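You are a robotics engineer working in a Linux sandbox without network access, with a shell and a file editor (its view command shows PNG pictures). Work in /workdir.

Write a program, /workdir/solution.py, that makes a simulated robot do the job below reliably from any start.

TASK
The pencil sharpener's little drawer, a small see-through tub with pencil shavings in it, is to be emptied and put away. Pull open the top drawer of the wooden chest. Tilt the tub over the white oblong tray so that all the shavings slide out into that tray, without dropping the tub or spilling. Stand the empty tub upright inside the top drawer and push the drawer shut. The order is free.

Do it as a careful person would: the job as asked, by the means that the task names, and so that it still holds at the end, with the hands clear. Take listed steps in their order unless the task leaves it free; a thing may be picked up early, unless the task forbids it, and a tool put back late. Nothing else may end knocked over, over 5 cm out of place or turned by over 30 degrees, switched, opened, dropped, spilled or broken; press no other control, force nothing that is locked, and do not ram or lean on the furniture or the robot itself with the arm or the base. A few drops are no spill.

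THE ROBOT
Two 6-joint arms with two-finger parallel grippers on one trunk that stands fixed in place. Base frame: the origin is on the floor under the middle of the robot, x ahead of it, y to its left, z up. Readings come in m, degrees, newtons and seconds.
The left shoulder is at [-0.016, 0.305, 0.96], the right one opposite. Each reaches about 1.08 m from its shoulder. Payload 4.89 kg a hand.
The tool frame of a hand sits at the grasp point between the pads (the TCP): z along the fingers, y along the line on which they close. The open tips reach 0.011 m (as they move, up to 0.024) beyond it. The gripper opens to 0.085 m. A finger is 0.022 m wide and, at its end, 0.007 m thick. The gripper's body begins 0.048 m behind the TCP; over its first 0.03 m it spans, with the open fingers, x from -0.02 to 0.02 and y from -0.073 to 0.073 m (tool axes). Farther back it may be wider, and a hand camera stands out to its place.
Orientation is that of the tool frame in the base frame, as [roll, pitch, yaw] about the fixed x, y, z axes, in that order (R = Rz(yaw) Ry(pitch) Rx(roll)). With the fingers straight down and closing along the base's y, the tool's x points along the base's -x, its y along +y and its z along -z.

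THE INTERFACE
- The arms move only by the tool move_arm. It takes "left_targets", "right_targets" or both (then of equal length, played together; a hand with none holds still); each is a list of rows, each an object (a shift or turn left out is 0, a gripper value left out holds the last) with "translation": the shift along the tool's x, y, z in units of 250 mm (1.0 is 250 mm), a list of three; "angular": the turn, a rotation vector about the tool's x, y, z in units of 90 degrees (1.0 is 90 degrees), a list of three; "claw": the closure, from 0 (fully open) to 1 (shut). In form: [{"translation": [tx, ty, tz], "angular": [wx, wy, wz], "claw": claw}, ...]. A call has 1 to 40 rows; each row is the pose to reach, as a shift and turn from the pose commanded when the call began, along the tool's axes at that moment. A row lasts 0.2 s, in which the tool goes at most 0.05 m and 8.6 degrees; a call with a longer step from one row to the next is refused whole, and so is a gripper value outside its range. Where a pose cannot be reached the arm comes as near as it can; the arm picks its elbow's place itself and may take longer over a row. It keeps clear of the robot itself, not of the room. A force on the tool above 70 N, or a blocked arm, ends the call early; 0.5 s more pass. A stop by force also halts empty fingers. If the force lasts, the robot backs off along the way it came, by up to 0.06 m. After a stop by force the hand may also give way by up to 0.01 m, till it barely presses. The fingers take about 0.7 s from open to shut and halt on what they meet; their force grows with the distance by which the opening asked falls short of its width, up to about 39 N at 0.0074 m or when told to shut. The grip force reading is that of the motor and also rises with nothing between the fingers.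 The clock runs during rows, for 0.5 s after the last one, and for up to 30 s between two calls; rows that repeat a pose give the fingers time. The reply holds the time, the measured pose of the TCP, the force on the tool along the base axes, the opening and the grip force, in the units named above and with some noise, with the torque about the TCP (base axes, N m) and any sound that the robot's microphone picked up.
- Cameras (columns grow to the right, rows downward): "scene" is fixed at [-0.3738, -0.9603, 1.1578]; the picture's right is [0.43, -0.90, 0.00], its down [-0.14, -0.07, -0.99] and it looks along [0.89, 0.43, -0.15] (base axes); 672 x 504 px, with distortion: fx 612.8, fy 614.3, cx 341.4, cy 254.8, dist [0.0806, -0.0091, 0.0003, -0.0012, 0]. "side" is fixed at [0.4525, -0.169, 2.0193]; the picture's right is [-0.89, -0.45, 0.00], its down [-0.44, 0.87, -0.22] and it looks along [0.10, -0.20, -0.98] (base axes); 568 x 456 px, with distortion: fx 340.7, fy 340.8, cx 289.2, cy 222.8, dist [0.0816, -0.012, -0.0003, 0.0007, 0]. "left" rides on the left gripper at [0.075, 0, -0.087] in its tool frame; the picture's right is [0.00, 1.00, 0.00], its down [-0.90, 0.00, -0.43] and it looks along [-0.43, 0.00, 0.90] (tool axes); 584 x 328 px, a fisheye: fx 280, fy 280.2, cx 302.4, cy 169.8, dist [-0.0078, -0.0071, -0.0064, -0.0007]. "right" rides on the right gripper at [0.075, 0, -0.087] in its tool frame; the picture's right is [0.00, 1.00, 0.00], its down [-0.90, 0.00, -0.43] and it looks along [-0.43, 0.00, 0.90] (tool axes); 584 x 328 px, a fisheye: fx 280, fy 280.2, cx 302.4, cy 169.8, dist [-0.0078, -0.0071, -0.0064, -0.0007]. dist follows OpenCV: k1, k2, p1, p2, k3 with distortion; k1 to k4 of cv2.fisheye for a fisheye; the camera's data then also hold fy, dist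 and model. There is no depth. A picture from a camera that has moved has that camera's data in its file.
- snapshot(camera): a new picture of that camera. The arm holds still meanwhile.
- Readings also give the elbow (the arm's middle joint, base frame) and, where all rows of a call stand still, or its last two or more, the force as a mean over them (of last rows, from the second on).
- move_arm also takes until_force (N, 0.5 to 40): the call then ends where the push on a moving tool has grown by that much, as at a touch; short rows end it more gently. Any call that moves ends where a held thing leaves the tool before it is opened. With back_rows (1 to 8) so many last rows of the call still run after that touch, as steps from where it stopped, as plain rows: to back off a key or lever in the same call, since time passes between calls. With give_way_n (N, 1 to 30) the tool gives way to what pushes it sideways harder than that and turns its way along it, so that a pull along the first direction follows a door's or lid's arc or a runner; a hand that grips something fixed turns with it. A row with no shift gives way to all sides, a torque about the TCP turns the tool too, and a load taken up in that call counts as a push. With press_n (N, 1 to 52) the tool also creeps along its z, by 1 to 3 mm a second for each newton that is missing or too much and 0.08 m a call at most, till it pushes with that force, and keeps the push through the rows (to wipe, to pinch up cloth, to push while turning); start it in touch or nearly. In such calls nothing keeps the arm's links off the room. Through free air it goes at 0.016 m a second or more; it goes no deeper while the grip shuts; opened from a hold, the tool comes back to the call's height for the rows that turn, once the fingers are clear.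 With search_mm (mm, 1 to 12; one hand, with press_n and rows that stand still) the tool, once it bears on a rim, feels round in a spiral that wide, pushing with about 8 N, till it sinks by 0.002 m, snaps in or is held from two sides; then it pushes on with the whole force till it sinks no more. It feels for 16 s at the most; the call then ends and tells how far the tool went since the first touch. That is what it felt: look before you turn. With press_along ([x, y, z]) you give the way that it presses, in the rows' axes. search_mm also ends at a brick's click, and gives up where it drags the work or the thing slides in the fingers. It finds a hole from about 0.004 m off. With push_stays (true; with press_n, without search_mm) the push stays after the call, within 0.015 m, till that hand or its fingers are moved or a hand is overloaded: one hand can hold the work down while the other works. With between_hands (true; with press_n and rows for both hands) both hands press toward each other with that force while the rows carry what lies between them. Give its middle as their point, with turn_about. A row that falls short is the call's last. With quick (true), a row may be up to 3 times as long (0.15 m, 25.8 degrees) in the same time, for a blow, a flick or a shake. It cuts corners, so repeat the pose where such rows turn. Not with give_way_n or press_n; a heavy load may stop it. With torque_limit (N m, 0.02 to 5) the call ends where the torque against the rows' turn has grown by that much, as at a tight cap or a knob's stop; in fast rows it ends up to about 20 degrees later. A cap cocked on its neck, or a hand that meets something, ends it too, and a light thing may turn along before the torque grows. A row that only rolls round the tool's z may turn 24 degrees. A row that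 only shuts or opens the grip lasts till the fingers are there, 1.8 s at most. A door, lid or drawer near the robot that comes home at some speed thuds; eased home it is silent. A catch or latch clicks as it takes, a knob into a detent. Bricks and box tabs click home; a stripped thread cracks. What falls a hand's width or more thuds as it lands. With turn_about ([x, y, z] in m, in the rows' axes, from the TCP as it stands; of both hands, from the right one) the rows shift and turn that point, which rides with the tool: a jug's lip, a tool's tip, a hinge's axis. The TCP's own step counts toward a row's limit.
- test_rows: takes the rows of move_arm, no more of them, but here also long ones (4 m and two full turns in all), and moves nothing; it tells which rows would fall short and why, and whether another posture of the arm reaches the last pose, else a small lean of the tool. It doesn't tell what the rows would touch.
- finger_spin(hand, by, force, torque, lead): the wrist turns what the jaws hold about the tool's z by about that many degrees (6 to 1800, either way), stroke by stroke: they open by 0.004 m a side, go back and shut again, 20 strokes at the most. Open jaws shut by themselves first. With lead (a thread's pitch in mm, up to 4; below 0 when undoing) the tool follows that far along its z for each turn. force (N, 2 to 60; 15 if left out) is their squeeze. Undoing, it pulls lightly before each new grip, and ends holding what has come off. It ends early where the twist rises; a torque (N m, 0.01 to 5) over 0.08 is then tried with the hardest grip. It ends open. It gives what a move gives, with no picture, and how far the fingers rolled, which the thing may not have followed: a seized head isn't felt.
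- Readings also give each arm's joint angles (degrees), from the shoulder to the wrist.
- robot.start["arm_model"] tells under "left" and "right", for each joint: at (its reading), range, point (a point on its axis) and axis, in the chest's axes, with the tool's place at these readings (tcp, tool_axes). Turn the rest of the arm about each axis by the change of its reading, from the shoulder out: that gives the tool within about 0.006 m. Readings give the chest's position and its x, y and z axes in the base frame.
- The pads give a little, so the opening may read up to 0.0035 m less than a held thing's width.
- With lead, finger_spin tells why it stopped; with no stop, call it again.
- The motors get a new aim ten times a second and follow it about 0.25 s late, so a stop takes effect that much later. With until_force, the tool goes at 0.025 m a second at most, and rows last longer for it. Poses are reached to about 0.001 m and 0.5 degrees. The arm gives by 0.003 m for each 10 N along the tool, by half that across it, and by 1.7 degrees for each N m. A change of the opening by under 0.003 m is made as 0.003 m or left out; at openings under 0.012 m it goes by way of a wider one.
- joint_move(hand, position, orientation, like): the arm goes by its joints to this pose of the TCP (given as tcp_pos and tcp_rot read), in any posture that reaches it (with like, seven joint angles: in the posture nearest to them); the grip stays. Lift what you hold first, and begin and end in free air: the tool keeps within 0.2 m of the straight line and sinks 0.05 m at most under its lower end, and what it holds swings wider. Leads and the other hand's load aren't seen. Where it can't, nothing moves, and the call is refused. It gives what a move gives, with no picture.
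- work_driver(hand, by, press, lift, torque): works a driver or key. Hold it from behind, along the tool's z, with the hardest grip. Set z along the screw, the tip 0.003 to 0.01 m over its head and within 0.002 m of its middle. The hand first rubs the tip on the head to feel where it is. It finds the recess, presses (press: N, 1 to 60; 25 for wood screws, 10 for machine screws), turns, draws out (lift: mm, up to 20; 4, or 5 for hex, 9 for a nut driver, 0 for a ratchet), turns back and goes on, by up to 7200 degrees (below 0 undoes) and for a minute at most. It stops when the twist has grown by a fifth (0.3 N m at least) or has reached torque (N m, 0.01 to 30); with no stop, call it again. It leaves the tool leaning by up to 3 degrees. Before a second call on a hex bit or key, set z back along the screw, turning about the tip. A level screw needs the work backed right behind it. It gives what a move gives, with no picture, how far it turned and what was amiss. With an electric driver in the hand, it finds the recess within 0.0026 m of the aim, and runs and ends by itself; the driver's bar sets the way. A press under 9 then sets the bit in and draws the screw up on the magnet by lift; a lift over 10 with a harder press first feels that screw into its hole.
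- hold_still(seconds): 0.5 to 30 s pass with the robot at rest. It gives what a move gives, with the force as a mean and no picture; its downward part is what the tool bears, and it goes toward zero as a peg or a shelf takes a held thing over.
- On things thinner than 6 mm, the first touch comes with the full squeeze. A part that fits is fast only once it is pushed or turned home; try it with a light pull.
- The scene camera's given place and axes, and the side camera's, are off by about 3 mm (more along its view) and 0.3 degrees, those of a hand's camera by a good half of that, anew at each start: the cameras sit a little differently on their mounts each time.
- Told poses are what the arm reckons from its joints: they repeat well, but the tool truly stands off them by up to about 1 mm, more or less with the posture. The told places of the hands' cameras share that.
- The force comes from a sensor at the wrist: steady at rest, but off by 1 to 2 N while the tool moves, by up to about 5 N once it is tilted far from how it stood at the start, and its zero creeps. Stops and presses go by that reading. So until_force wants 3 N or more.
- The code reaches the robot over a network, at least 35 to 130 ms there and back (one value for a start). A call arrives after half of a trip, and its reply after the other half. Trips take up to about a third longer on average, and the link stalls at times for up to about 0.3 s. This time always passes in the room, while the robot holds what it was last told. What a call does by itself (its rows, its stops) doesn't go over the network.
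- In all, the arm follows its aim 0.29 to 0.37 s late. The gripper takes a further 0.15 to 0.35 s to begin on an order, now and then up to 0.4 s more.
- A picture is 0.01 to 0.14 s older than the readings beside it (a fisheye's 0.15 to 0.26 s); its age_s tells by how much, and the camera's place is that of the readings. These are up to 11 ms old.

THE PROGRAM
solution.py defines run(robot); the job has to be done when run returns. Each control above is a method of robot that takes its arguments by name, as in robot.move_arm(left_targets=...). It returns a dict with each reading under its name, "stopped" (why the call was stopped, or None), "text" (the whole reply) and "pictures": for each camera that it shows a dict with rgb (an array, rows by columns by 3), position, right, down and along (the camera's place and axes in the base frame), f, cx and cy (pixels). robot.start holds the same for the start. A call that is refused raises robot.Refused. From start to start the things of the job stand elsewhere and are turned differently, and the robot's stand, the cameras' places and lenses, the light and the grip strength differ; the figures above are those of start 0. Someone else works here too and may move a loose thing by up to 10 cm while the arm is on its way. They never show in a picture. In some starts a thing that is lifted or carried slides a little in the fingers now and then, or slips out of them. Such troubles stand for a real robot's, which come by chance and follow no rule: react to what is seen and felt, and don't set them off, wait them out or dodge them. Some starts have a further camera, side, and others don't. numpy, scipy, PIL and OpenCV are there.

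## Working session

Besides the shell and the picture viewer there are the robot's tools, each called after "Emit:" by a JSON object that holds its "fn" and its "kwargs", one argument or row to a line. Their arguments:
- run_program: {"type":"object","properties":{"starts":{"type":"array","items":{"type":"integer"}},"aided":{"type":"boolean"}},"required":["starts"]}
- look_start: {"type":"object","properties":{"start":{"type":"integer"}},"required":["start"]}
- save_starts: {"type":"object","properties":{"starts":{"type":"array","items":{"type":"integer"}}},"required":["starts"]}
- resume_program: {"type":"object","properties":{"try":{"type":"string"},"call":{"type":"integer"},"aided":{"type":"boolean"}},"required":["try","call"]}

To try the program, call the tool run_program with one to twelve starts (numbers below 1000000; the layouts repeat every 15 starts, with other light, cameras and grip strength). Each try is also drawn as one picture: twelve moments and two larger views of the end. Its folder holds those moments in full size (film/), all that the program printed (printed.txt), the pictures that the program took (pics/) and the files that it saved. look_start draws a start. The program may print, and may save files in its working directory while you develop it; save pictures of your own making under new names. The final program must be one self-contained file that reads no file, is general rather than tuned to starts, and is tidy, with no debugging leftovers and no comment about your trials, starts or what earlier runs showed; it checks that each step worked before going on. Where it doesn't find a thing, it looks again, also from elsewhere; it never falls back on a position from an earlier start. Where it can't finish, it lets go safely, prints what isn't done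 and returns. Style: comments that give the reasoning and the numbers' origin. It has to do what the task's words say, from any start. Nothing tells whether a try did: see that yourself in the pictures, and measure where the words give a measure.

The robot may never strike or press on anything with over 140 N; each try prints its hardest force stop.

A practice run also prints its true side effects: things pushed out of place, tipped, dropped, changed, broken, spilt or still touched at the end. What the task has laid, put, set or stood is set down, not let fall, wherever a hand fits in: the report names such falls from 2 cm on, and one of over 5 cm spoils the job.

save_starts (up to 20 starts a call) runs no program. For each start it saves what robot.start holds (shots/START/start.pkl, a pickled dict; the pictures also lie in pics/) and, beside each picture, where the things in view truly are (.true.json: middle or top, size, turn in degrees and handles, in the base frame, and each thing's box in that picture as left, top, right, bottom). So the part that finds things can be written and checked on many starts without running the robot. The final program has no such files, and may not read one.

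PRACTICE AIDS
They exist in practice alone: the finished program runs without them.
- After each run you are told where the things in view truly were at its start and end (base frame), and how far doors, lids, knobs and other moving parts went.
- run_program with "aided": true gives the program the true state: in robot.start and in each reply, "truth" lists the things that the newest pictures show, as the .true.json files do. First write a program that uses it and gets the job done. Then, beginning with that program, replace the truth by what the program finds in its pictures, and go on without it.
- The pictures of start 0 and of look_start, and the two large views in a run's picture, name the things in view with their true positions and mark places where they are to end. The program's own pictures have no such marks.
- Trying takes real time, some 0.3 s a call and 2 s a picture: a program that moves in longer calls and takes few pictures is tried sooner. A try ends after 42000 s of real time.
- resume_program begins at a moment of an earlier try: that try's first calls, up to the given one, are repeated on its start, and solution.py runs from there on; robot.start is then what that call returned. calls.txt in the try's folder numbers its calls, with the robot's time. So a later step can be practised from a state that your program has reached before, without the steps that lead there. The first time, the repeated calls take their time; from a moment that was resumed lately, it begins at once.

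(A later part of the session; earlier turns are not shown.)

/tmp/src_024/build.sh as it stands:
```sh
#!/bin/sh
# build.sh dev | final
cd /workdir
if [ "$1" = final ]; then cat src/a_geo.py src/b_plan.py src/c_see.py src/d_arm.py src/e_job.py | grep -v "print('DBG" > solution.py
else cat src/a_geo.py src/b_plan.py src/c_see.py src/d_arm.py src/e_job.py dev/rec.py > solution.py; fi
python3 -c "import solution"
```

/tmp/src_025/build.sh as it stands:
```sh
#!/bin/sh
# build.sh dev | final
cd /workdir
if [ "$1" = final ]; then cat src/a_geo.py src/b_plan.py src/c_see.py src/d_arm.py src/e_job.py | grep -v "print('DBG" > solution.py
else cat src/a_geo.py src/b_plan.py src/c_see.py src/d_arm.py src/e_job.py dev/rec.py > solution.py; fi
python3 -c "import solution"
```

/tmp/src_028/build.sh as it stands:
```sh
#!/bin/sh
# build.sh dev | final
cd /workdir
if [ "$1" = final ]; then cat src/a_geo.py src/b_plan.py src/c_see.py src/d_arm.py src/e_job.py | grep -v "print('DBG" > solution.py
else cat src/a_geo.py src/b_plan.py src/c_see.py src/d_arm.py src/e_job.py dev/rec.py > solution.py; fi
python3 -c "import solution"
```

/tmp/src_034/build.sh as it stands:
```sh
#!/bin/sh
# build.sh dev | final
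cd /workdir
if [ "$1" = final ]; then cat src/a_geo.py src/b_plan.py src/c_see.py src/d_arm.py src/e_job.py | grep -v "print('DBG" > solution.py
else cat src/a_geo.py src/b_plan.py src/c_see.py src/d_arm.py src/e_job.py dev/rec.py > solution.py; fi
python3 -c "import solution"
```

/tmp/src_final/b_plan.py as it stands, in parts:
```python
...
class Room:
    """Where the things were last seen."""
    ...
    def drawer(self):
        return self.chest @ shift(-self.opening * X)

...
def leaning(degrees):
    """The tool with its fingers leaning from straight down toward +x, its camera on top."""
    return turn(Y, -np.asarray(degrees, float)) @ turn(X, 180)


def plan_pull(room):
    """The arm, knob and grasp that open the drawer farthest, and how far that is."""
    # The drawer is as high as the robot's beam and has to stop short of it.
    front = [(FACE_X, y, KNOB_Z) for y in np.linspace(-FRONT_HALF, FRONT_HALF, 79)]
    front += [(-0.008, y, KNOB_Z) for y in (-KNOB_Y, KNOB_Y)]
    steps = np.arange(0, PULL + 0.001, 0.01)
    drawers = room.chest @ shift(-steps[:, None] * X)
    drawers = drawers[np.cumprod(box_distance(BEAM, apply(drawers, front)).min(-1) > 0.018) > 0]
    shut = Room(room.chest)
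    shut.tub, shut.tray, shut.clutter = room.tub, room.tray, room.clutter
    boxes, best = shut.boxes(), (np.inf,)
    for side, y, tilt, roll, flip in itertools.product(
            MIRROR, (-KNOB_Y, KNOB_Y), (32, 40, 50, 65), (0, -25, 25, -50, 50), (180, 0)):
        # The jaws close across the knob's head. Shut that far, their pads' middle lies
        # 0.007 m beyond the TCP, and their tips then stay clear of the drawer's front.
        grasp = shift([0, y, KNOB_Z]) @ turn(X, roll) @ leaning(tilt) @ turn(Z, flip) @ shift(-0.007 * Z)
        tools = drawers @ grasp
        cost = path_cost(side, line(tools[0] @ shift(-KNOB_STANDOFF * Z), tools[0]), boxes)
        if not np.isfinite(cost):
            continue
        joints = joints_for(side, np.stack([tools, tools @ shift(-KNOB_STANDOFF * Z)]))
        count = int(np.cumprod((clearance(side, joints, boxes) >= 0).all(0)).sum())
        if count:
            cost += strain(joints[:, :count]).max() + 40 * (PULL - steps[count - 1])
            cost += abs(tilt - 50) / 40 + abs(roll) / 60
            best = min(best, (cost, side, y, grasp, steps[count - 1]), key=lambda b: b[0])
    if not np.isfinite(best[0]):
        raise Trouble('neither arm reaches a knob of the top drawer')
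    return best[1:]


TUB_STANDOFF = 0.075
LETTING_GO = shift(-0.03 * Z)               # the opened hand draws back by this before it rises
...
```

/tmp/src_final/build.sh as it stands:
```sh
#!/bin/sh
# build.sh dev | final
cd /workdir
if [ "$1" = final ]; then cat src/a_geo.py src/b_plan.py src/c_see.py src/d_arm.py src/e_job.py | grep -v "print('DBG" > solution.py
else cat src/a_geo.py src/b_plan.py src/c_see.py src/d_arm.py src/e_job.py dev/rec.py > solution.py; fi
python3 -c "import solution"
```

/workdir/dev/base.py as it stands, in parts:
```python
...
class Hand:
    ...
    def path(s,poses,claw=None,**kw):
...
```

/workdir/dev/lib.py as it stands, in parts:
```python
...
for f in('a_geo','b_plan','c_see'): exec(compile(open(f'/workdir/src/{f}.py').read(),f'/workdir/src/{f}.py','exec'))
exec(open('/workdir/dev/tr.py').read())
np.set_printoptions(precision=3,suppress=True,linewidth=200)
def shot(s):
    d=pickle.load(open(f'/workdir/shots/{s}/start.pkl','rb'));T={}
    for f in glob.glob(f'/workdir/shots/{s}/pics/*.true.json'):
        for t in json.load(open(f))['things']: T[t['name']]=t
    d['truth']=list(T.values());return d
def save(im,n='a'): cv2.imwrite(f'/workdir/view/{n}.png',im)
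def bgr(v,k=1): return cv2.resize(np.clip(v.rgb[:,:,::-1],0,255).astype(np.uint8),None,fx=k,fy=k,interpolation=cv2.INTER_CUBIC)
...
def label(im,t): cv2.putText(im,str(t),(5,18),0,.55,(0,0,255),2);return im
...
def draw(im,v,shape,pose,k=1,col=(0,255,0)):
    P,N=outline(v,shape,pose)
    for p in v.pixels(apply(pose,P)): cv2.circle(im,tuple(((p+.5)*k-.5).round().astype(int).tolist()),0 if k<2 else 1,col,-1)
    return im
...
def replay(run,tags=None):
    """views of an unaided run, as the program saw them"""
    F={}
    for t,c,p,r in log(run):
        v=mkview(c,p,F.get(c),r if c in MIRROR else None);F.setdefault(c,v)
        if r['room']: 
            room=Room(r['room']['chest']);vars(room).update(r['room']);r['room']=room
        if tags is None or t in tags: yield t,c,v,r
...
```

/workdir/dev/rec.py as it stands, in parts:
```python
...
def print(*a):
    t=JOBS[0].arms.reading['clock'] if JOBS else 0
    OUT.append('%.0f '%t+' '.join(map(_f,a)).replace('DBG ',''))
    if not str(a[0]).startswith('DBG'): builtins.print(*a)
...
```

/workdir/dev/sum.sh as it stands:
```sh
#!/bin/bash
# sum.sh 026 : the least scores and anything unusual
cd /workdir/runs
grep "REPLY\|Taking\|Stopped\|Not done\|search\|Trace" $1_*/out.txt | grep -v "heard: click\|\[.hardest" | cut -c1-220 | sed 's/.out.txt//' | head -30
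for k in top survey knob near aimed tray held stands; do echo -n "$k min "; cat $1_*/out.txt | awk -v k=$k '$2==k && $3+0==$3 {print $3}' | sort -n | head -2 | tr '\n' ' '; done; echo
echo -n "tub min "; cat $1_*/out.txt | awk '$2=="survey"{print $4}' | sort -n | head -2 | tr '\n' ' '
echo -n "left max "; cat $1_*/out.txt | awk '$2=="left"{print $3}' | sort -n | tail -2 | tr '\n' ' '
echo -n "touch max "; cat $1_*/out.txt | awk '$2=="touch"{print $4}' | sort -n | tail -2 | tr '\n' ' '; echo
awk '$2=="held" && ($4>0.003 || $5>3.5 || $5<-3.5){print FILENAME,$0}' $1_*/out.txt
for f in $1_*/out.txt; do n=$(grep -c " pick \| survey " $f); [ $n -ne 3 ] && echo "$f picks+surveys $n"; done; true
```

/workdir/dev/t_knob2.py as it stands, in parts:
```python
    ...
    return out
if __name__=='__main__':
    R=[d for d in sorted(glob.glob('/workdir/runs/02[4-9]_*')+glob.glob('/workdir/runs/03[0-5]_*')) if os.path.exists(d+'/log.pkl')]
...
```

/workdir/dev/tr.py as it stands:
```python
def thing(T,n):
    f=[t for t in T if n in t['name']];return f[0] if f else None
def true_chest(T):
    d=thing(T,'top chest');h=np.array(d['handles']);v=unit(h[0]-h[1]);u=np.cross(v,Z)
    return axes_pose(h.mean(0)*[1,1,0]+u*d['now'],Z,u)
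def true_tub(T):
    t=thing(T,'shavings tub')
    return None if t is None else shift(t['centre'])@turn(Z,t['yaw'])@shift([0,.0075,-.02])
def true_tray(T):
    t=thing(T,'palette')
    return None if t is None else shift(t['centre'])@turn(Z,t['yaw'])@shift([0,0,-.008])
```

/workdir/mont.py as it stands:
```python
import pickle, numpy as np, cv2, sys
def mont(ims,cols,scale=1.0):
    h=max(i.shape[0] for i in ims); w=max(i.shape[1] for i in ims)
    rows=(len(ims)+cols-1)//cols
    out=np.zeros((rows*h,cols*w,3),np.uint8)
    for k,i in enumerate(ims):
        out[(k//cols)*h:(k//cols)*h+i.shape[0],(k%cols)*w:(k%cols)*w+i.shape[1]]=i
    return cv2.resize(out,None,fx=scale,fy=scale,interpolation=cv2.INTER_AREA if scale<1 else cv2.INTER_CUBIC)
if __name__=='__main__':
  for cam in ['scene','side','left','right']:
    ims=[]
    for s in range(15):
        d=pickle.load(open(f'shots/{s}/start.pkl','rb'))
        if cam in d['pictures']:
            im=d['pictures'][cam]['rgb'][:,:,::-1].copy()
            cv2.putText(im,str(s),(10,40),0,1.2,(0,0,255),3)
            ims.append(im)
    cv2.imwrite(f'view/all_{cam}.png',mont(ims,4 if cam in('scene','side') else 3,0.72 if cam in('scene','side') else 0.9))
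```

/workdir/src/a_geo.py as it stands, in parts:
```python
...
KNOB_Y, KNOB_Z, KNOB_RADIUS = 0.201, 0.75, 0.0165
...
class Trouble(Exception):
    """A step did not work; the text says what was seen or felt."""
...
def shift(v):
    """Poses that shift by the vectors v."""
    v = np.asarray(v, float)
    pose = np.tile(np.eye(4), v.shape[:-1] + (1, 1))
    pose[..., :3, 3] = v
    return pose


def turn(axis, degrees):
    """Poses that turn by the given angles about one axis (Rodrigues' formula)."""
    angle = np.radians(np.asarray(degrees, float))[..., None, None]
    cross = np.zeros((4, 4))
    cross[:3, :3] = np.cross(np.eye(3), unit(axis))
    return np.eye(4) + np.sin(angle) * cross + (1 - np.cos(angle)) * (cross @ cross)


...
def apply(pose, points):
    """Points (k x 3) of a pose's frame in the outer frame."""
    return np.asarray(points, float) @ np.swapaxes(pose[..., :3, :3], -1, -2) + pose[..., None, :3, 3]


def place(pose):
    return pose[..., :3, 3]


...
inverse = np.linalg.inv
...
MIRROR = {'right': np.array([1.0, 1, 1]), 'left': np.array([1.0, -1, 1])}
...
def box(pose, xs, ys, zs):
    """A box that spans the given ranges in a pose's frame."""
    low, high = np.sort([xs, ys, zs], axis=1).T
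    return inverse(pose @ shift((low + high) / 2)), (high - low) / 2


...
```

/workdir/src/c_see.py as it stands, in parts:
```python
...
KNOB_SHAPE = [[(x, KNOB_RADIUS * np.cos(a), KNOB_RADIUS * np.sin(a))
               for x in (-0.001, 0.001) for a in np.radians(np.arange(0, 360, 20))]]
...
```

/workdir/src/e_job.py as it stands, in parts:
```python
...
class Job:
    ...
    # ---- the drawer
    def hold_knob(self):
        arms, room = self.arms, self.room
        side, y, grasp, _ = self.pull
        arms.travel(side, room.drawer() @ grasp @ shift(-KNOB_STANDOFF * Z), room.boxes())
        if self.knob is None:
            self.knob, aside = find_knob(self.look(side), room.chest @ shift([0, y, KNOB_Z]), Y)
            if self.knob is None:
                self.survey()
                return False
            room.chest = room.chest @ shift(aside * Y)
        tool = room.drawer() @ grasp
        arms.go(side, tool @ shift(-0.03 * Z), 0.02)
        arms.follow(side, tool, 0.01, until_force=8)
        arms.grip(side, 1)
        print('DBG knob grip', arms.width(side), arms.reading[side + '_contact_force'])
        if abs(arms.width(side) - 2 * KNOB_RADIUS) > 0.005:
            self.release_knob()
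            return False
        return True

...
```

Emit:
{"fn": "run_program", "kwargs": {
  "starts": [234569,14,29,119,30,24,12,7],
  "aided": true
}}

```text
start 234569: the program ran to its end; ended at 36 s after 16 calls; force stops 0; side effects: none; picture: runs/038_start234569/film.png
truly, at the start (base frame, m): top chest drawer middle [0.15, -0.973, 0.734], slid to 0.0 (shut 0.0, open 0.343); shavings tub middle [0.057, -0.866, 0.86], turned 101.0 degrees; palette tray middle [0.154, -1.128, 0.848], turned 86.0 degrees
truly, at the end (base frame, m): top chest drawer middle [0.15, -0.754, 0.734], slid to 0.2189 (shut 0.0, open 0.343); shavings tub middle [0.057, -0.866, 0.86], turned 101.0 degrees; palette tray middle [0.154, -1.128, 0.848], turned 86.0 degrees; top chest drawer inside top [0.15, -0.812, 0.717], turned 180.0 degrees
truly, parts that move: top chest drawer slides from 0 (shut) to 343 (open) mm: 0 at the start, 0 to 218.9 on the way, 218.9 at the end; second chest drawer slides from 0 (shut) to 343 (open) mm: 0 at the start, 0 to 0 on the way, 0 at the end; third chest drawer slides from 0 (shut) to 343 (open) mm: -0 at the start, -0 to -0 on the way, -0 at the end
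Stopped: the knob is not where the hand let go of it
Not done: emptying the tub into the tray; standing it upright in the top drawer; pushing the drawer shut

start 14: the program ran to its end; ended at 35 s after 16 calls; force stops 0; side effects: none; picture: runs/038_start14/film.png
truly, at the start (base frame, m): top chest drawer middle [0.15, -0.973, 0.734], slid to 0.0 (shut 0.0, open 0.343); shavings tub middle [0.057, -0.866, 0.86], turned 101.0 degrees; palette tray middle [0.154, -1.128, 0.848], turned 86.0 degrees
truly, at the end (base frame, m): top chest drawer middle [0.15, -0.758, 0.734], slid to 0.2148 (shut 0.0, open 0.343); shavings tub middle [0.057, -0.866, 0.86], turned 101.0 degrees; palette tray middle [0.154, -1.128, 0.848], turned 86.0 degrees; top chest drawer inside top [0.15, -0.816, 0.717], turned -180.0 degrees
truly, parts that move: top chest drawer slides from 0 (shut) to 343 (open) mm: 0 at the start, 0 to 214.8 on the way, 214.8 at the end; second chest drawer slides from 0 (shut) to 343 (open) mm: 0 at the start, 0 to 0 on the way, 0 at the end; third chest drawer slides from 0 (shut) to 343 (open) mm: -0 at the start, -0 to -0 on the way, -0 at the end
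Stopped: the knob is not where the hand let go of it
Not done: emptying the tub into the tray; standing it upright in the top drawer; pushing the drawer shut

start 29: the program ran to its end; ended at 36 s after 16 calls; force stops 0; side effects: none; picture: runs/038_start29/film.png
truly, at the start (base frame, m): top chest drawer middle [0.15, -0.973, 0.734], slid to 0.0 (shut 0.0, open 0.343); shavings tub middle [0.057, -0.866, 0.86], turned 101.0 degrees; palette tray middle [0.154, -1.128, 0.848], turned 86.0 degrees
truly, at the end (base frame, m): top chest drawer middle [0.15, -0.753, 0.734], slid to 0.2203 (shut 0.0, open 0.343); shavings tub middle [0.057, -0.866, 0.86], turned 101.0 degrees; palette tray middle [0.154, -1.128, 0.848], turned 86.0 degrees; top chest drawer inside top [0.15, -0.811, 0.717], turned -180.0 degrees
truly, parts that move: top chest drawer slides from 0 (shut) to 343 (open) mm: 0 at the start, 0 to 220.3 on the way, 220.3 at the end; second chest drawer slides from 0 (shut) to 343 (open) mm: 0 at the start, 0 to 0 on the way, 0 at the end; third chest drawer slides from 0 (shut) to 343 (open) mm: -0 at the start, -0 to -0 on the way, -0 at the end
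Stopped: the knob is not where the hand let go of it
Not done: emptying the tub into the tray; standing it upright in the top drawer; pushing the drawer shut

start 119: the program ran to its end; ended at 36 s after 16 calls; force stops 0; side effects: none; picture: runs/038_start119/film.png
truly, at the start (base frame, m): top chest drawer middle [0.15, -0.973, 0.734], slid to 0.0 (shut 0.0, open 0.343); shavings tub middle [0.057, -0.866, 0.86], turned 101.0 degrees; palette tray middle [0.154, -1.128, 0.848], turned 86.0 degrees
truly, at the end (base frame, m): top chest drawer middle [0.15, -0.756, 0.734], slid to 0.2174 (shut 0.0, open 0.343); shavings tub middle [0.057, -0.866, 0.86], turned 101.0 degrees; palette tray middle [0.154, -1.128, 0.848], turned 86.0 degrees; top chest drawer inside top [0.15, -0.814, 0.717], turned 180.0 degrees
truly, parts that move: top chest drawer slides from 0 (shut) to 343 (open) mm: 0 at the start, 0 to 217.4 on the way, 217.4 at the end; second chest drawer slides from 0 (shut) to 343 (open) mm: 0 at the start, 0 to 0 on the way, 0 at the end; third chest drawer slides from 0 (shut) to 343 (open) mm: -0 at the start, -0 to -0 on the way, -0 at the end
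Stopped: the knob is not where the hand let go of it
Not done: emptying the tub into the tray; standing it upright in the top drawer; pushing the drawer shut

start 30: the program ran to its end; ended at 146 s after 58 calls; force stops 0; side effects: none; picture: runs/038_start30/film.png
truly, at the start (base frame, m): top chest drawer middle [0.724, -0.582, 0.734], slid to 0.0 (shut 0.0, open 0.343); shavings tub middle [0.523, -0.851, 0.86], turned 163.0 degrees; palette tray middle [0.815, -0.707, 0.848], turned -67.0 degrees
truly, at the end (base frame, m): top chest drawer middle [0.724, -0.582, 0.734], slid to 0.0 (shut 0.0, open 0.343); shavings tub middle [0.822, -0.477, 0.737], turned -30.0 degrees; palette tray middle [0.815, -0.707, 0.848], turned -67.0 degrees
truly, parts that move: top chest drawer slides from 0 (shut) to 343 (open) mm: 0 at the start, 0 to 230.4 on the way, 0 at the end; second chest drawer slides from 0 (shut) to 343 (open) mm: 0 at the start, 0 to 0 on the way, 0 at the end; third chest drawer slides from 0 (shut) to 343 (open) mm: -0 at the start, -0 to -0 on the way, -0 at the end; pencil tin lid turns from 0 (shut) to 104 (open) degrees: 104 at the start, 104 to 104 on the way, 104 at the end
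The tub is emptied and stands in the shut drawer.

start 24: the program ran to its end; ended at 148 s after 59 calls; force stops 0; side effects: none; picture: runs/038_start24/film.png
truly, at the start (base frame, m): top chest drawer middle [0.724, -0.582, 0.734], slid to 0.0 (shut 0.0, open 0.343); shavings tub middle [0.572, -0.791, 0.86], turned -34.0 degrees; palette tray middle [0.815, -0.718, 0.848], turned -1.0 degrees
truly, at the end (base frame, m): top chest drawer middle [0.724, -0.582, 0.734], slid to -0.0 (shut 0.0, open 0.343); shavings tub middle [0.692, -0.641, 0.737], turned 0.0 degrees; palette tray middle [0.815, -0.718, 0.848], turned -1.0 degrees
truly, parts that move: top chest drawer slides from 0 (shut) to 343 (open) mm: 0 at the start, 0 to 239.2 on the way, -0 at the end; second chest drawer slides from 0 (shut) to 343 (open) mm: 0 at the start, 0 to 0 on the way, 0 at the end; third chest drawer slides from 0 (shut) to 343 (open) mm: -0 at the start, -0 to -0 on the way, -0 at the end
The tub is emptied and stands in the shut drawer.

start 12: the program ran to its end; ended at 48 s after 17 calls; force stops 0; side effects: none; picture: runs/038_start12/film.png
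truly, at the start (base frame, m): top chest drawer middle [0.823, 0.1, 0.734], slid to 0.0 (shut 0.0, open 0.343); shavings tub middle [0.79, -0.069, 0.86], turned 61.0 degrees; palette tray middle [0.972, -0.147, 0.848], turned 104.0 degrees
truly, at the end (base frame, m): top chest drawer middle [0.525, 0.1, 0.734], slid to 0.2982 (shut 0.0, open 0.343); shavings tub middle [0.79, -0.069, 0.86], turned 61.0 degrees; palette tray middle [0.972, -0.147, 0.848], turned 104.0 degrees; top chest drawer inside top [0.583, 0.1, 0.717], turned -90.0 degrees
truly, parts that move: top chest drawer slides from 0 (shut) to 343 (open) mm: 0 at the start, 0 to 298.2 on the way, 298.2 at the end; second chest drawer slides from 0 (shut) to 343 (open) mm: 0 at the start, 0 to 0 on the way, 0 at the end; third chest drawer slides from 0 (shut) to 343 (open) mm: -0 at the start, -0 to -0 on the way, -0 at the end
Stopped: the knob is not where the hand let go of it
Not done: emptying the tub into the tray; standing it upright in the top drawer; pushing the drawer shut

start 7: the program ran to its end; ended at 60 s after 26 calls; force stops 0; side effects: none; picture: runs/038_start7/film.png
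truly, at the start (base frame, m): top chest drawer middle [0.823, 0.1, 0.734], slid to 0.0 (shut 0.0, open 0.343); shavings tub middle [1.029, -0.252, 0.86], turned 13.0 degrees; palette tray middle [0.9, 0.043, 0.848], turned 50.0 degrees
truly, at the end (base frame, m): top chest drawer middle [0.519, 0.1, 0.734], slid to 0.3044 (shut 0.0, open 0.343); shavings tub middle [1.029, -0.252, 0.86], turned 13.0 degrees; palette tray middle [0.9, 0.043, 0.848], turned 50.0 degrees; top chest drawer inside top [0.577, 0.1, 0.717], turned -90.0 degrees
truly, parts that move: top chest drawer slides from 0 (shut) to 343 (open) mm: 0 at the start, 0 to 304.4 on the way, 304.4 at the end; second chest drawer slides from 0 (shut) to 343 (open) mm: 0 at the start, 0 to 0 on the way, 0 at the end; third chest drawer slides from 0 (shut) to 343 (open) mm: -0 at the start, -0 to -0 on the way, -0 at the end
Stopped: the knob is not where the hand let go of it
Not done: emptying the tub into the tray; standing it upright in the top drawer; pushing the drawer shut
```

```bash
cd /workdir && grep "knob\|opening\|REPLY" runs/038_*/out.txt | sed 's/runs.038_//;s/.out.txt//' | cut -c1-130; cat > dev/t_knob3.py <<'EOF'
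import sys;sys.path.insert(0,'/workdir/dev')
from lib import *
ims=[]
for s in (234569,14,12,7):
    for t,c,v,r in list(replay('038_start%d'%s,('hold_knob','release_knob')))[-2:]:
        room=r['room'];y=np.sign(apply(inverse(room.chest),[place(v.tool)])[0,1])*KNOB_Y;e=room.drawer()@shift([0,y,KNOB_Z])
        im=bgr(v,2);draw(im,v,KNOB_SHAPE,e,2,(0,0,255));ims.append(label(im[160:520,420:780].copy(),'%d %s'%(s,t)))
save(mont(ims,4,1))
EOF
python3 dev/t_knob3.py
```

```text
start119:15 knob 0.430 0.0009 0.0004 0.916
start119:22 knob grip 0.034 (-5.700 1.700 -0.600)
start119:32 knob 0.229 -0.023 0.0088 0.963
start119:32 Stopped: the knob is not where the hand let go of it
start12:26 knob 0.371 0.0020 0.0007 0.908
start12:32 knob grip 0.034 (-0.500 -1.200 1.700)
start12:43 knob 0.198 -0.023 0.0072 0.992
start12:43 Stopped: the knob is not where the hand let go of it
start14:15 knob 0.459 0.0004 0.0030 0.916
start14:21 knob grip 0.034 (1.500 -0.200 -0.100)
start14:31 knob 0.216 -0.023 0.0079 0.966
start14:31 Stopped: the knob is not where the hand let go of it
start234569:16 knob 0.426 -0.0017 0.0036 0.919
start234569:22 knob grip 0.034 (2.400 -1.200 -0.200)
start234569:32 knob 0.239 -0.023 0.0074 0.967
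start234569:32 Stopped: the knob is not where the hand let go of it
start24:19 knob 0.461 -0.0017 0.0029 1.000
start24:26 knob grip 0.034 (-1.700 -0.800 -1.000)
start24:36 knob 0.463 -0.0007 0.0002 0.907
start24:36 opening felt 0.240 seen 0.239
start24:133 knob grip 0.034 (-0.600 1.200 -0.600)
start24:140 REPLY right 0.034 ['heard: click']
start24:144 knob 0.476 0.0005 0.0001 0.911
start24:144 opening felt 0.0000 seen 0.0005
start29:16 knob 0.479 -0.0026 0.0027 0.915
start29:22 knob grip 0.034 (1.400 1.900 -0.300)
start29:32 knob 0.217 -0.022 0.0068 0.969
start29:32 Stopped: the knob is not where the hand let go of it
start30:17 knob 0.403 -0.0005 0.0044 1.000
start30:23 knob grip 0.034 (-1.500 -1.000 -1.000)
start30:33 knob 0.423 -0.0051 0.0002 0.912
start30:33 opening felt 0.234 seen 0.229
start30:130 knob grip 0.034 (0.100 -1.200 -0.800)
start30:138 REPLY right 0.034 ['heard: click']
start30:142 knob 0.406 -0.0008 0.0000 0.906
start30:142 opening felt 0.0000 seen -0.0008
start7:23 knob 0.315 -0.0004 0.0011 1.000
start7:29 knob grip 0.034 (-1.000 -1.100 1.000)
start7:40 knob 0.265 -0.024 0.0069 0.992
start7:40 opening felt 0.285 seen 0.261
start7:48 knob grip 0.034 (-10.300 0.400 3.900)
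start7:55 knob 0.211 0.0183 0.0028 0.982
start7:55 Stopped: the knob is not where the hand let go of it
```

View /workdir/view/a.png

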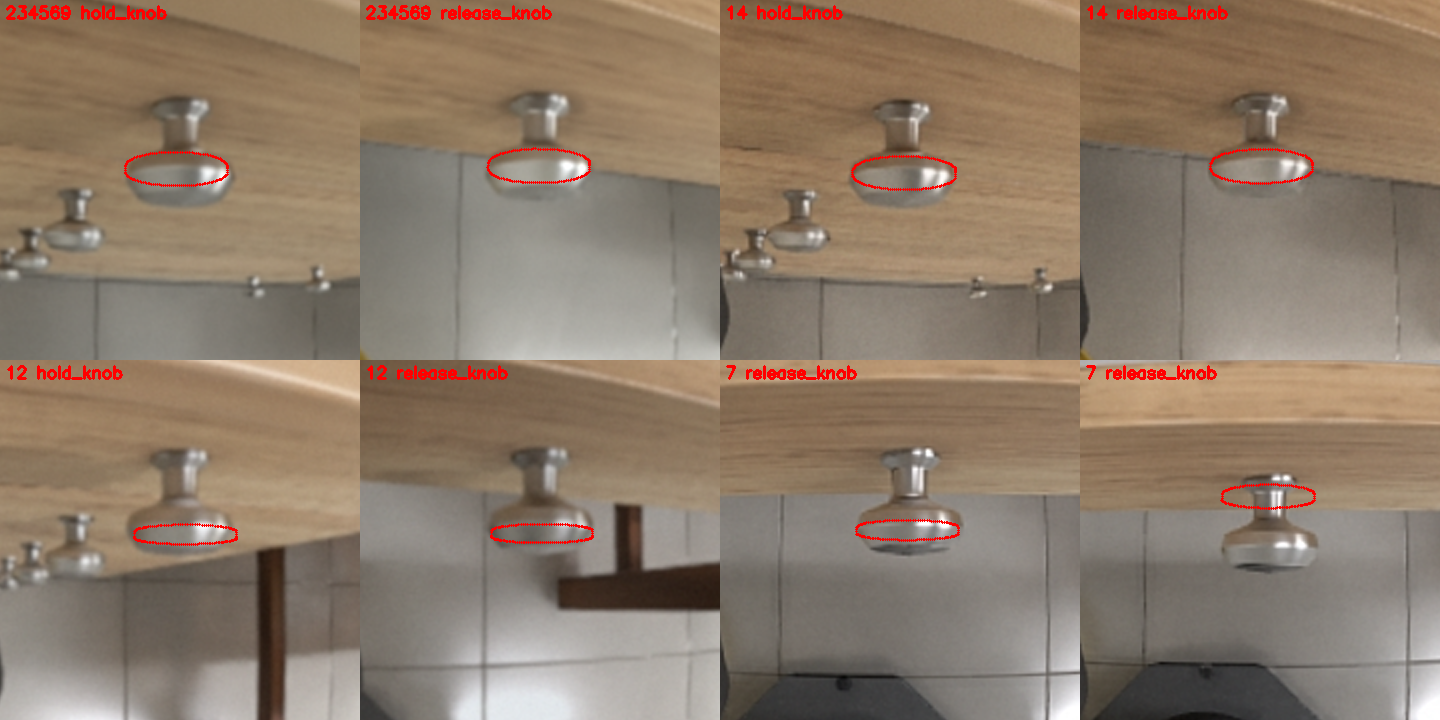

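```bash
cd /workdir && cat > dev/t_pull.py <<'EOF'
import sys;sys.path.insert(0,'/workdir/dev')
import lib,inspect
from lib import *
from multiprocessing import Pool
src=open('/workdir/src/b_plan.py').read();src=src[src.index('def plan_pull'):src.index('TUB_STANDOFF = ')]
src=src.replace('(cost, side, y, grasp, steps[count - 1])','(cost, side, y, (tilt,roll), steps[count - 1])').replace('return best[1:]','return best').replace("raise Trouble('neither arm reaches a knob of the top drawer')","return (np.inf,'',0,(),0)")
for f in (0,180): exec(src.replace('plan_pull','pull%d'%f).replace('(180, 0)','(%d,)'%f))
def one(a):
    s,k=a;T=shot(s)['truth'];r=np.random.default_rng(k);big=k>=12
    d=shift([*r.uniform(-1,1,2)*(.05 if big else .006),0])@turn(Z,r.uniform(-1,1)*(8 if big else .5))
    c=true_chest(T);room=Room(c@d);M=c@d@inverse(c)
    room.clutter=[box(room.chest,(.08,.47),(.1,.42),(.84,.913))]
    room.tub=None if true_tub(T) is None else M@true_tub(T);room.tray=None if true_tray(T) is None else M@true_tray(T)
    return s,big,pull180(room),pull0(room)
if __name__=='__main__':
    with Pool(4) as p: O=p.map(one,[(s,k) for s in range(15) for k in range(24)])
    for big in (0,1):
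      for s in range(15):
        o=[x for x in O if x[0]==s and x[1]==big]
        print(big,s,'below: pull %.2f-%.2f'%(min(x[2][4] for x in o),max(x[2][4] for x in o)),'top wins',sum(x[3][0]<x[2][0] for x in o),'by <= %.2f'%max(x[2][0]-x[3][0] for x in o),'pull gain <= %.2f'%max(x[3][4]-x[2][4] for x in o),set(x[2][3] for x in o) if not big else '')
    for run in('038_start234569','038_start14','038_start119'):
        room=next(replay(run,('hold_knob',)))[3]['room'];print(run,pull180(room),pull0(room))
EOF
python3 dev/t_pull.py
```

```text
0 0 below: pull 0.23-0.24 top wins 0 by <= 0.00 pull gain <= 0.00 {(50, 0)}
0 1 below: pull 0.30-0.30 top wins 0 by <= 0.00 pull gain <= 0.00 {(40, 0)}
0 2 below: pull 0.30-0.30 top wins 0 by <= 0.00 pull gain <= 0.00 {(40, 0)}
0 3 below: pull 0.30-0.30 top wins 0 by <= 0.00 pull gain <= 0.00 {(40, 0)}
0 4 below: pull 0.30-0.30 top wins 0 by <= 0.00 pull gain <= 0.00 {(40, 0)}
0 5 below: pull 0.30-0.30 top wins 0 by <= 0.00 pull gain <= 0.00 {(40, 0)}
0 6 below: pull 0.30-0.30 top wins 0 by <= 0.00 pull gain <= 0.00 {(32, 0)}
0 7 below: pull 0.29-0.30 top wins 0 by <= 0.00 pull gain <= 0.00 {(32, -25), (32, 0)}
0 8 below: pull 0.30-0.30 top wins 0 by <= -0.62 pull gain <= 0.00 {(40, 0)}
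0 9 below: pull 0.23-0.24 top wins 0 by <= 0.00 pull gain <= 0.00 {(50, 0)}
0 10 below: pull 0.30-0.30 top wins 0 by <= 0.00 pull gain <= 0.00 {(40, 0)}
0 11 below: pull 0.30-0.30 top wins 0 by <= 0.00 pull gain <= 0.00 {(50, 0), (40, 0)}
0 12 below: pull 0.29-0.30 top wins 0 by <= 0.00 pull gain <= 0.00 {(32, -25), (32, 0)}
0 13 below: pull 0.29-0.30 top wins 0 by <= 0.00 pull gain <= 0.00 {(32, -25), (32, 0)}
0 14 below: pull 0.21-0.23 top wins 0 by <= 0.00 pull gain <= 0.00 {(40, -25)}
1 0 below: pull 0.17-0.30 top wins 0 by <= 0.00 pull gain <= 0.00 
1 1 below: pull 0.30-0.30 top wins 0 by <= 0.00 pull gain <= 0.00 
1 2 below: pull 0.30-0.30 top wins 0 by <= 0.00 pull gain <= 0.00 
1 3 below: pull 0.30-0.30 top wins 0 by <= 0.00 pull gain <= 0.00 
1 4 below: pull 0.30-0.30 top wins 4 by <= 0.19 pull gain <= 0.00 
1 5 below: pull 0.30-0.30 top wins 0 by <= 0.00 pull gain <= 0.00 
1 6 below: pull 0.30-0.30 top wins 4 by <= 0.20 pull gain <= 0.00 
1 7 below: pull 0.26-0.30 top wins 8 by <= 1.17 pull gain <= 0.04 
1 8 below: pull 0.30-0.30 top wins 0 by <= -0.15 pull gain <= 0.00 
1 9 below: pull 0.17-0.30 top wins 0 by <= 0.00 pull gain <= 0.00 
1 10 below: pull 0.30-0.30 top wins 0 by <= 0.00 pull gain <= 0.00 
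1 11 below: pull 0.30-0.30 top wins 0 by <= 0.00 pull gain <= 0.00 
1 12 below: pull 0.26-0.30 top wins 8 by <= 1.17 pull gain <= 0.04 
1 13 below: pull 0.26-0.30 top wins 8 by <= 1.17 pull gain <= 0.04 
1 14 below: pull 0.18-0.27 top wins 1 by <= 0.00 pull gain <= 0.00 
038_start234569 (np.float64(4.620581354933465), 'right', 0.201, (40, -25), np.float64(0.22)) (np.float64(4.620581354933465), 'right', 0.201, (40, -25), np.float64(0.22))
038_start14 (np.float64(4.659794690245304), 'right', 0.201, (40, -25), np.float64(0.22)) (np.float64(4.659794690245304), 'right', 0.201, (40, -25), np.float64(0.22))
038_start119 (np.float64(4.704370256160596), 'right', 0.201, (40, -25), np.float64(0.22)) (np.float64(4.704370256160596), 'right', 0.201, (40, -25), np.float64(0.22))
```

```bash
cd /workdir && python3 - <<'EOF'
def rep(p,pairs):
    s=open(p).read()
    for a,b in pairs:
        assert s.count(a)==1,(p,a)
        s=s.replace(a,b)
    open(p,'w').write(s)
rep('src/b_plan.py',[("""    for side, y, tilt, roll, flip in itertools.product(
            MIRROR, (-KNOB_Y, KNOB_Y), (32, 40, 50, 65), (0, -25, 25, -50, 50), (180, 0)):
""","""    for side, y, tilt, roll in itertools.product(MIRROR, (-KNOB_Y, KNOB_Y), (32, 40, 50), (0, -25, 25, -50, 50)):
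"""),
("""        grasp = shift([0, y, KNOB_Z]) @ turn(X, roll) @ leaning(tilt) @ turn(Z, flip) @ shift(-0.007 * Z)
""","""        # The camera goes underneath: from above it would show the grey knob before the grey floor.
        grasp = shift([0, y, KNOB_Z]) @ turn(X, roll) @ leaning(tilt) @ turn(Z, 180) @ shift(-0.007 * Z)
""")])
EOF
python3 dev/t_pull.py | cut -c1-28 | head -30 | paste - - - - -; src/build.sh dev
```

```text
0 0 below: pull 0.23-0.24 to	0 1 below: pull 0.30-0.30 to	0 2 below: pull 0.30-0.30 to	0 3 below: pull 0.30-0.30 to	0 4 below: pull 0.30-0.30 to
0 5 below: pull 0.30-0.30 to	0 6 below: pull 0.30-0.30 to	0 7 below: pull 0.29-0.30 to	0 8 below: pull 0.30-0.30 to	0 9 below: pull 0.23-0.24 to
0 10 below: pull 0.30-0.30 t	0 11 below: pull 0.30-0.30 t	0 12 below: pull 0.29-0.30 t	0 13 below: pull 0.29-0.30 t	0 14 below: pull 0.21-0.23 t
1 0 below: pull 0.17-0.30 to	1 1 below: pull 0.30-0.30 to	1 2 below: pull 0.30-0.30 to	1 3 below: pull 0.30-0.30 to	1 4 below: pull 0.30-0.30 to
1 5 below: pull 0.30-0.30 to	1 6 below: pull 0.30-0.30 to	1 7 below: pull 0.26-0.30 to	1 8 below: pull 0.30-0.30 to	1 9 below: pull 0.17-0.30 to
1 10 below: pull 0.30-0.30 t	1 11 below: pull 0.30-0.30 t	1 12 below: pull 0.26-0.30 t	1 13 below: pull 0.26-0.30 t	1 14 below: pull 0.18-0.27 t
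```

Emit:
{"fn": "run_program", "kwargs": {
  "starts": [234569,119,12,7],
  "aided": true
}}

```text
start 234569: the program ran to its end; ended at 160 s after 60 calls; force stops 0; side effects: none; picture: runs/039_start234569/film.png
truly, at the start (base frame, m): top chest drawer middle [0.15, -0.973, 0.734], slid to 0.0 (shut 0.0, open 0.343); shavings tub middle [0.057, -0.866, 0.86], turned 101.0 degrees; palette tray middle [0.154, -1.128, 0.848], turned 86.0 degrees
truly, at the end (base frame, m): top chest drawer middle [0.15, -0.973, 0.734], slid to -0.0 (shut 0.0, open 0.343); shavings tub middle [0.32, -0.936, 0.737], turned -105.0 degrees; palette tray middle [0.154, -1.128, 0.848], turned 86.0 degrees
truly, parts that move: top chest drawer slides from 0 (shut) to 343 (open) mm: 0 at the start, 0 to 219.9 on the way, -0 at the end; second chest drawer slides from 0 (shut) to 343 (open) mm: 0 at the start, 0 to 0 on the way, 0 at the end; third chest drawer slides from 0 (shut) to 343 (open) mm: -0 at the start, -0 to -0 on the way, -0 at the end
The tub is emptied and stands in the shut drawer.

start 119: the program ran to its end; ended at 159 s after 60 calls; force stops 0; side effects: none; picture: runs/039_start119/film.png
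truly, at the start (base frame, m): top chest drawer middle [0.15, -0.973, 0.734], slid to 0.0 (shut 0.0, open 0.343); shavings tub middle [0.057, -0.866, 0.86], turned 101.0 degrees; palette tray middle [0.154, -1.128, 0.848], turned 86.0 degrees
truly, at the end (base frame, m): top chest drawer middle [0.15, -0.973, 0.734], slid to 0.0 (shut 0.0, open 0.343); shavings tub middle [0.321, -0.945, 0.737], turned -90.0 degrees; palette tray middle [0.154, -1.128, 0.848], turned 86.0 degrees
truly, parts that move: top chest drawer slides from 0 (shut) to 343 (open) mm: 0 at the start, 0 to 217.1 on the way, 0 at the end; second chest drawer slides from 0 (shut) to 343 (open) mm: 0 at the start, 0 to 0 on the way, 0 at the end; third chest drawer slides from 0 (shut) to 343 (open) mm: -0 at the start, -0 to -0 on the way, -0 at the end
The tub is emptied and stands in the shut drawer.

start 12: the program ran to its end; ended at 162 s after 61 calls; force stops 0; side effects: none; picture: runs/039_start12/film.png
truly, at the start (base frame, m): top chest drawer middle [0.823, 0.1, 0.734], slid to 0.0 (shut 0.0, open 0.343); shavings tub middle [0.79, -0.069, 0.86], turned 61.0 degrees; palette tray middle [0.972, -0.147, 0.848], turned 104.0 degrees
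truly, at the end (base frame, m): top chest drawer middle [0.823, 0.1, 0.734], slid to -0.0 (shut 0.0, open 0.343); shavings tub middle [0.882, 0.034, 0.737], turned 60.0 degrees; palette tray middle [0.972, -0.147, 0.848], turned 105.0 degrees
truly, parts that move: top chest drawer slides from 0 (shut) to 343 (open) mm: 0 at the start, 0 to 297.5 on the way, -0 at the end; second chest drawer slides from 0 (shut) to 343 (open) mm: 0 at the start, 0 to 0 on the way, 0 at the end; third chest drawer slides from 0 (shut) to 343 (open) mm: -0 at the start, -0 to -0 on the way, -0 at the end
The tub is emptied and stands in the shut drawer.

start 7: the program ran to its end; ended at 156 s after 61 calls; force stops 0; side effects: none; picture: runs/039_start7/film.png
truly, at the start (base frame, m): top chest drawer middle [0.823, 0.1, 0.734], slid to 0.0 (shut 0.0, open 0.343); shavings tub middle [1.029, -0.252, 0.86], turned 13.0 degrees; palette tray middle [0.9, 0.043, 0.848], turned 50.0 degrees
truly, at the end (base frame, m): top chest drawer middle [0.823, 0.1, 0.734], slid to -0.0 (shut 0.0, open 0.343); shavings tub middle [0.812, 0.287, 0.737], turned 106.0 degrees; palette tray middle [0.9, 0.043, 0.848], turned 50.0 degrees
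truly, parts that move: top chest drawer slides from 0 (shut) to 343 (open) mm: 0 at the start, 0 to 285.9 on the way, -0 at the end; second chest drawer slides from 0 (shut) to 343 (open) mm: 0 at the start, 0 to 0 on the way, 0 at the end; third chest drawer slides from 0 (shut) to 343 (open) mm: -0 at the start, -0 to -0 on the way, -0 at the end
The tub is emptied and stands in the shut drawer.
```

```bash
cd /workdir && dev/sum.sh 039; grep -h " knob 0" runs/039_*/out.txt | paste - - -; src/build.sh final; awk 'length>120{print FNR": "$0}' solution.py; grep -c "DBG\|DEV" solution.py; md5sum solution.py; cp solution.py /tmp/solution_final.py; sed -n '/^def find_knob/,/^CELL/p' solution.py
```

```text
top min 0.268 0.277 survey min 0.736 0.737 knob min 0.514 0.528 near min 0.608 0.724 aimed min 0.681 0.800 tray min 0.745 0.785 held min 0.889 0.896 stands min 0.434 0.533 
tub min 0.322 0.374 left max 0.0000 0.0000 touch max 0.0009 0.0015 
16 knob 0.532 -0.0008 0.0005 0.984	32 knob 0.543 -0.0008 0.0018 0.428	154 knob 0.565 0.0001 0.0004 0.427
19 knob 0.547 0.0000 0.0023 0.973	36 knob 0.557 -0.0002 0.0008 0.557	158 knob 0.543 0.0005 0.0000 0.568
16 knob 0.528 -0.0023 0.0029 0.982	33 knob 0.559 -0.0000 0.0000 0.448	154 knob 0.556 -0.0000 0.0000 0.445
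21 knob 0.575 0.0003 0.0001 1.000	38 knob 0.577 -0.0009 0.0015 0.549	151 knob 0.514 0.0007 0.0013 0.554
0
efeeb335bbec4d46184ea1844d810cf2  solution.py
def find_knob(view, expected, axis):
    """The knob's pose, or None, and the shift from the expected one along an axis that accounts for it."""
    # A picture tells no depth, so only what lies across the line of sight is fitted and judged.
    across = np.linalg.svd(apply(inverse(expected), [view.place]))[2][1:]
    knob, share = fit([view], KNOB_SHAPE, expected, (0.02, 0.008, 0.003), freedom=(across, ()))
    off, way = across @ place(inverse(expected) @ knob), across @ axis
    amount = off @ way / (way @ way)
    if share < 0.25 or np.linalg.norm(off - amount * way) > 0.01:       # half a pad's width
        return None, 0.0
    return knob, amount


CELL = 0.003        # the side of a map's cell
```

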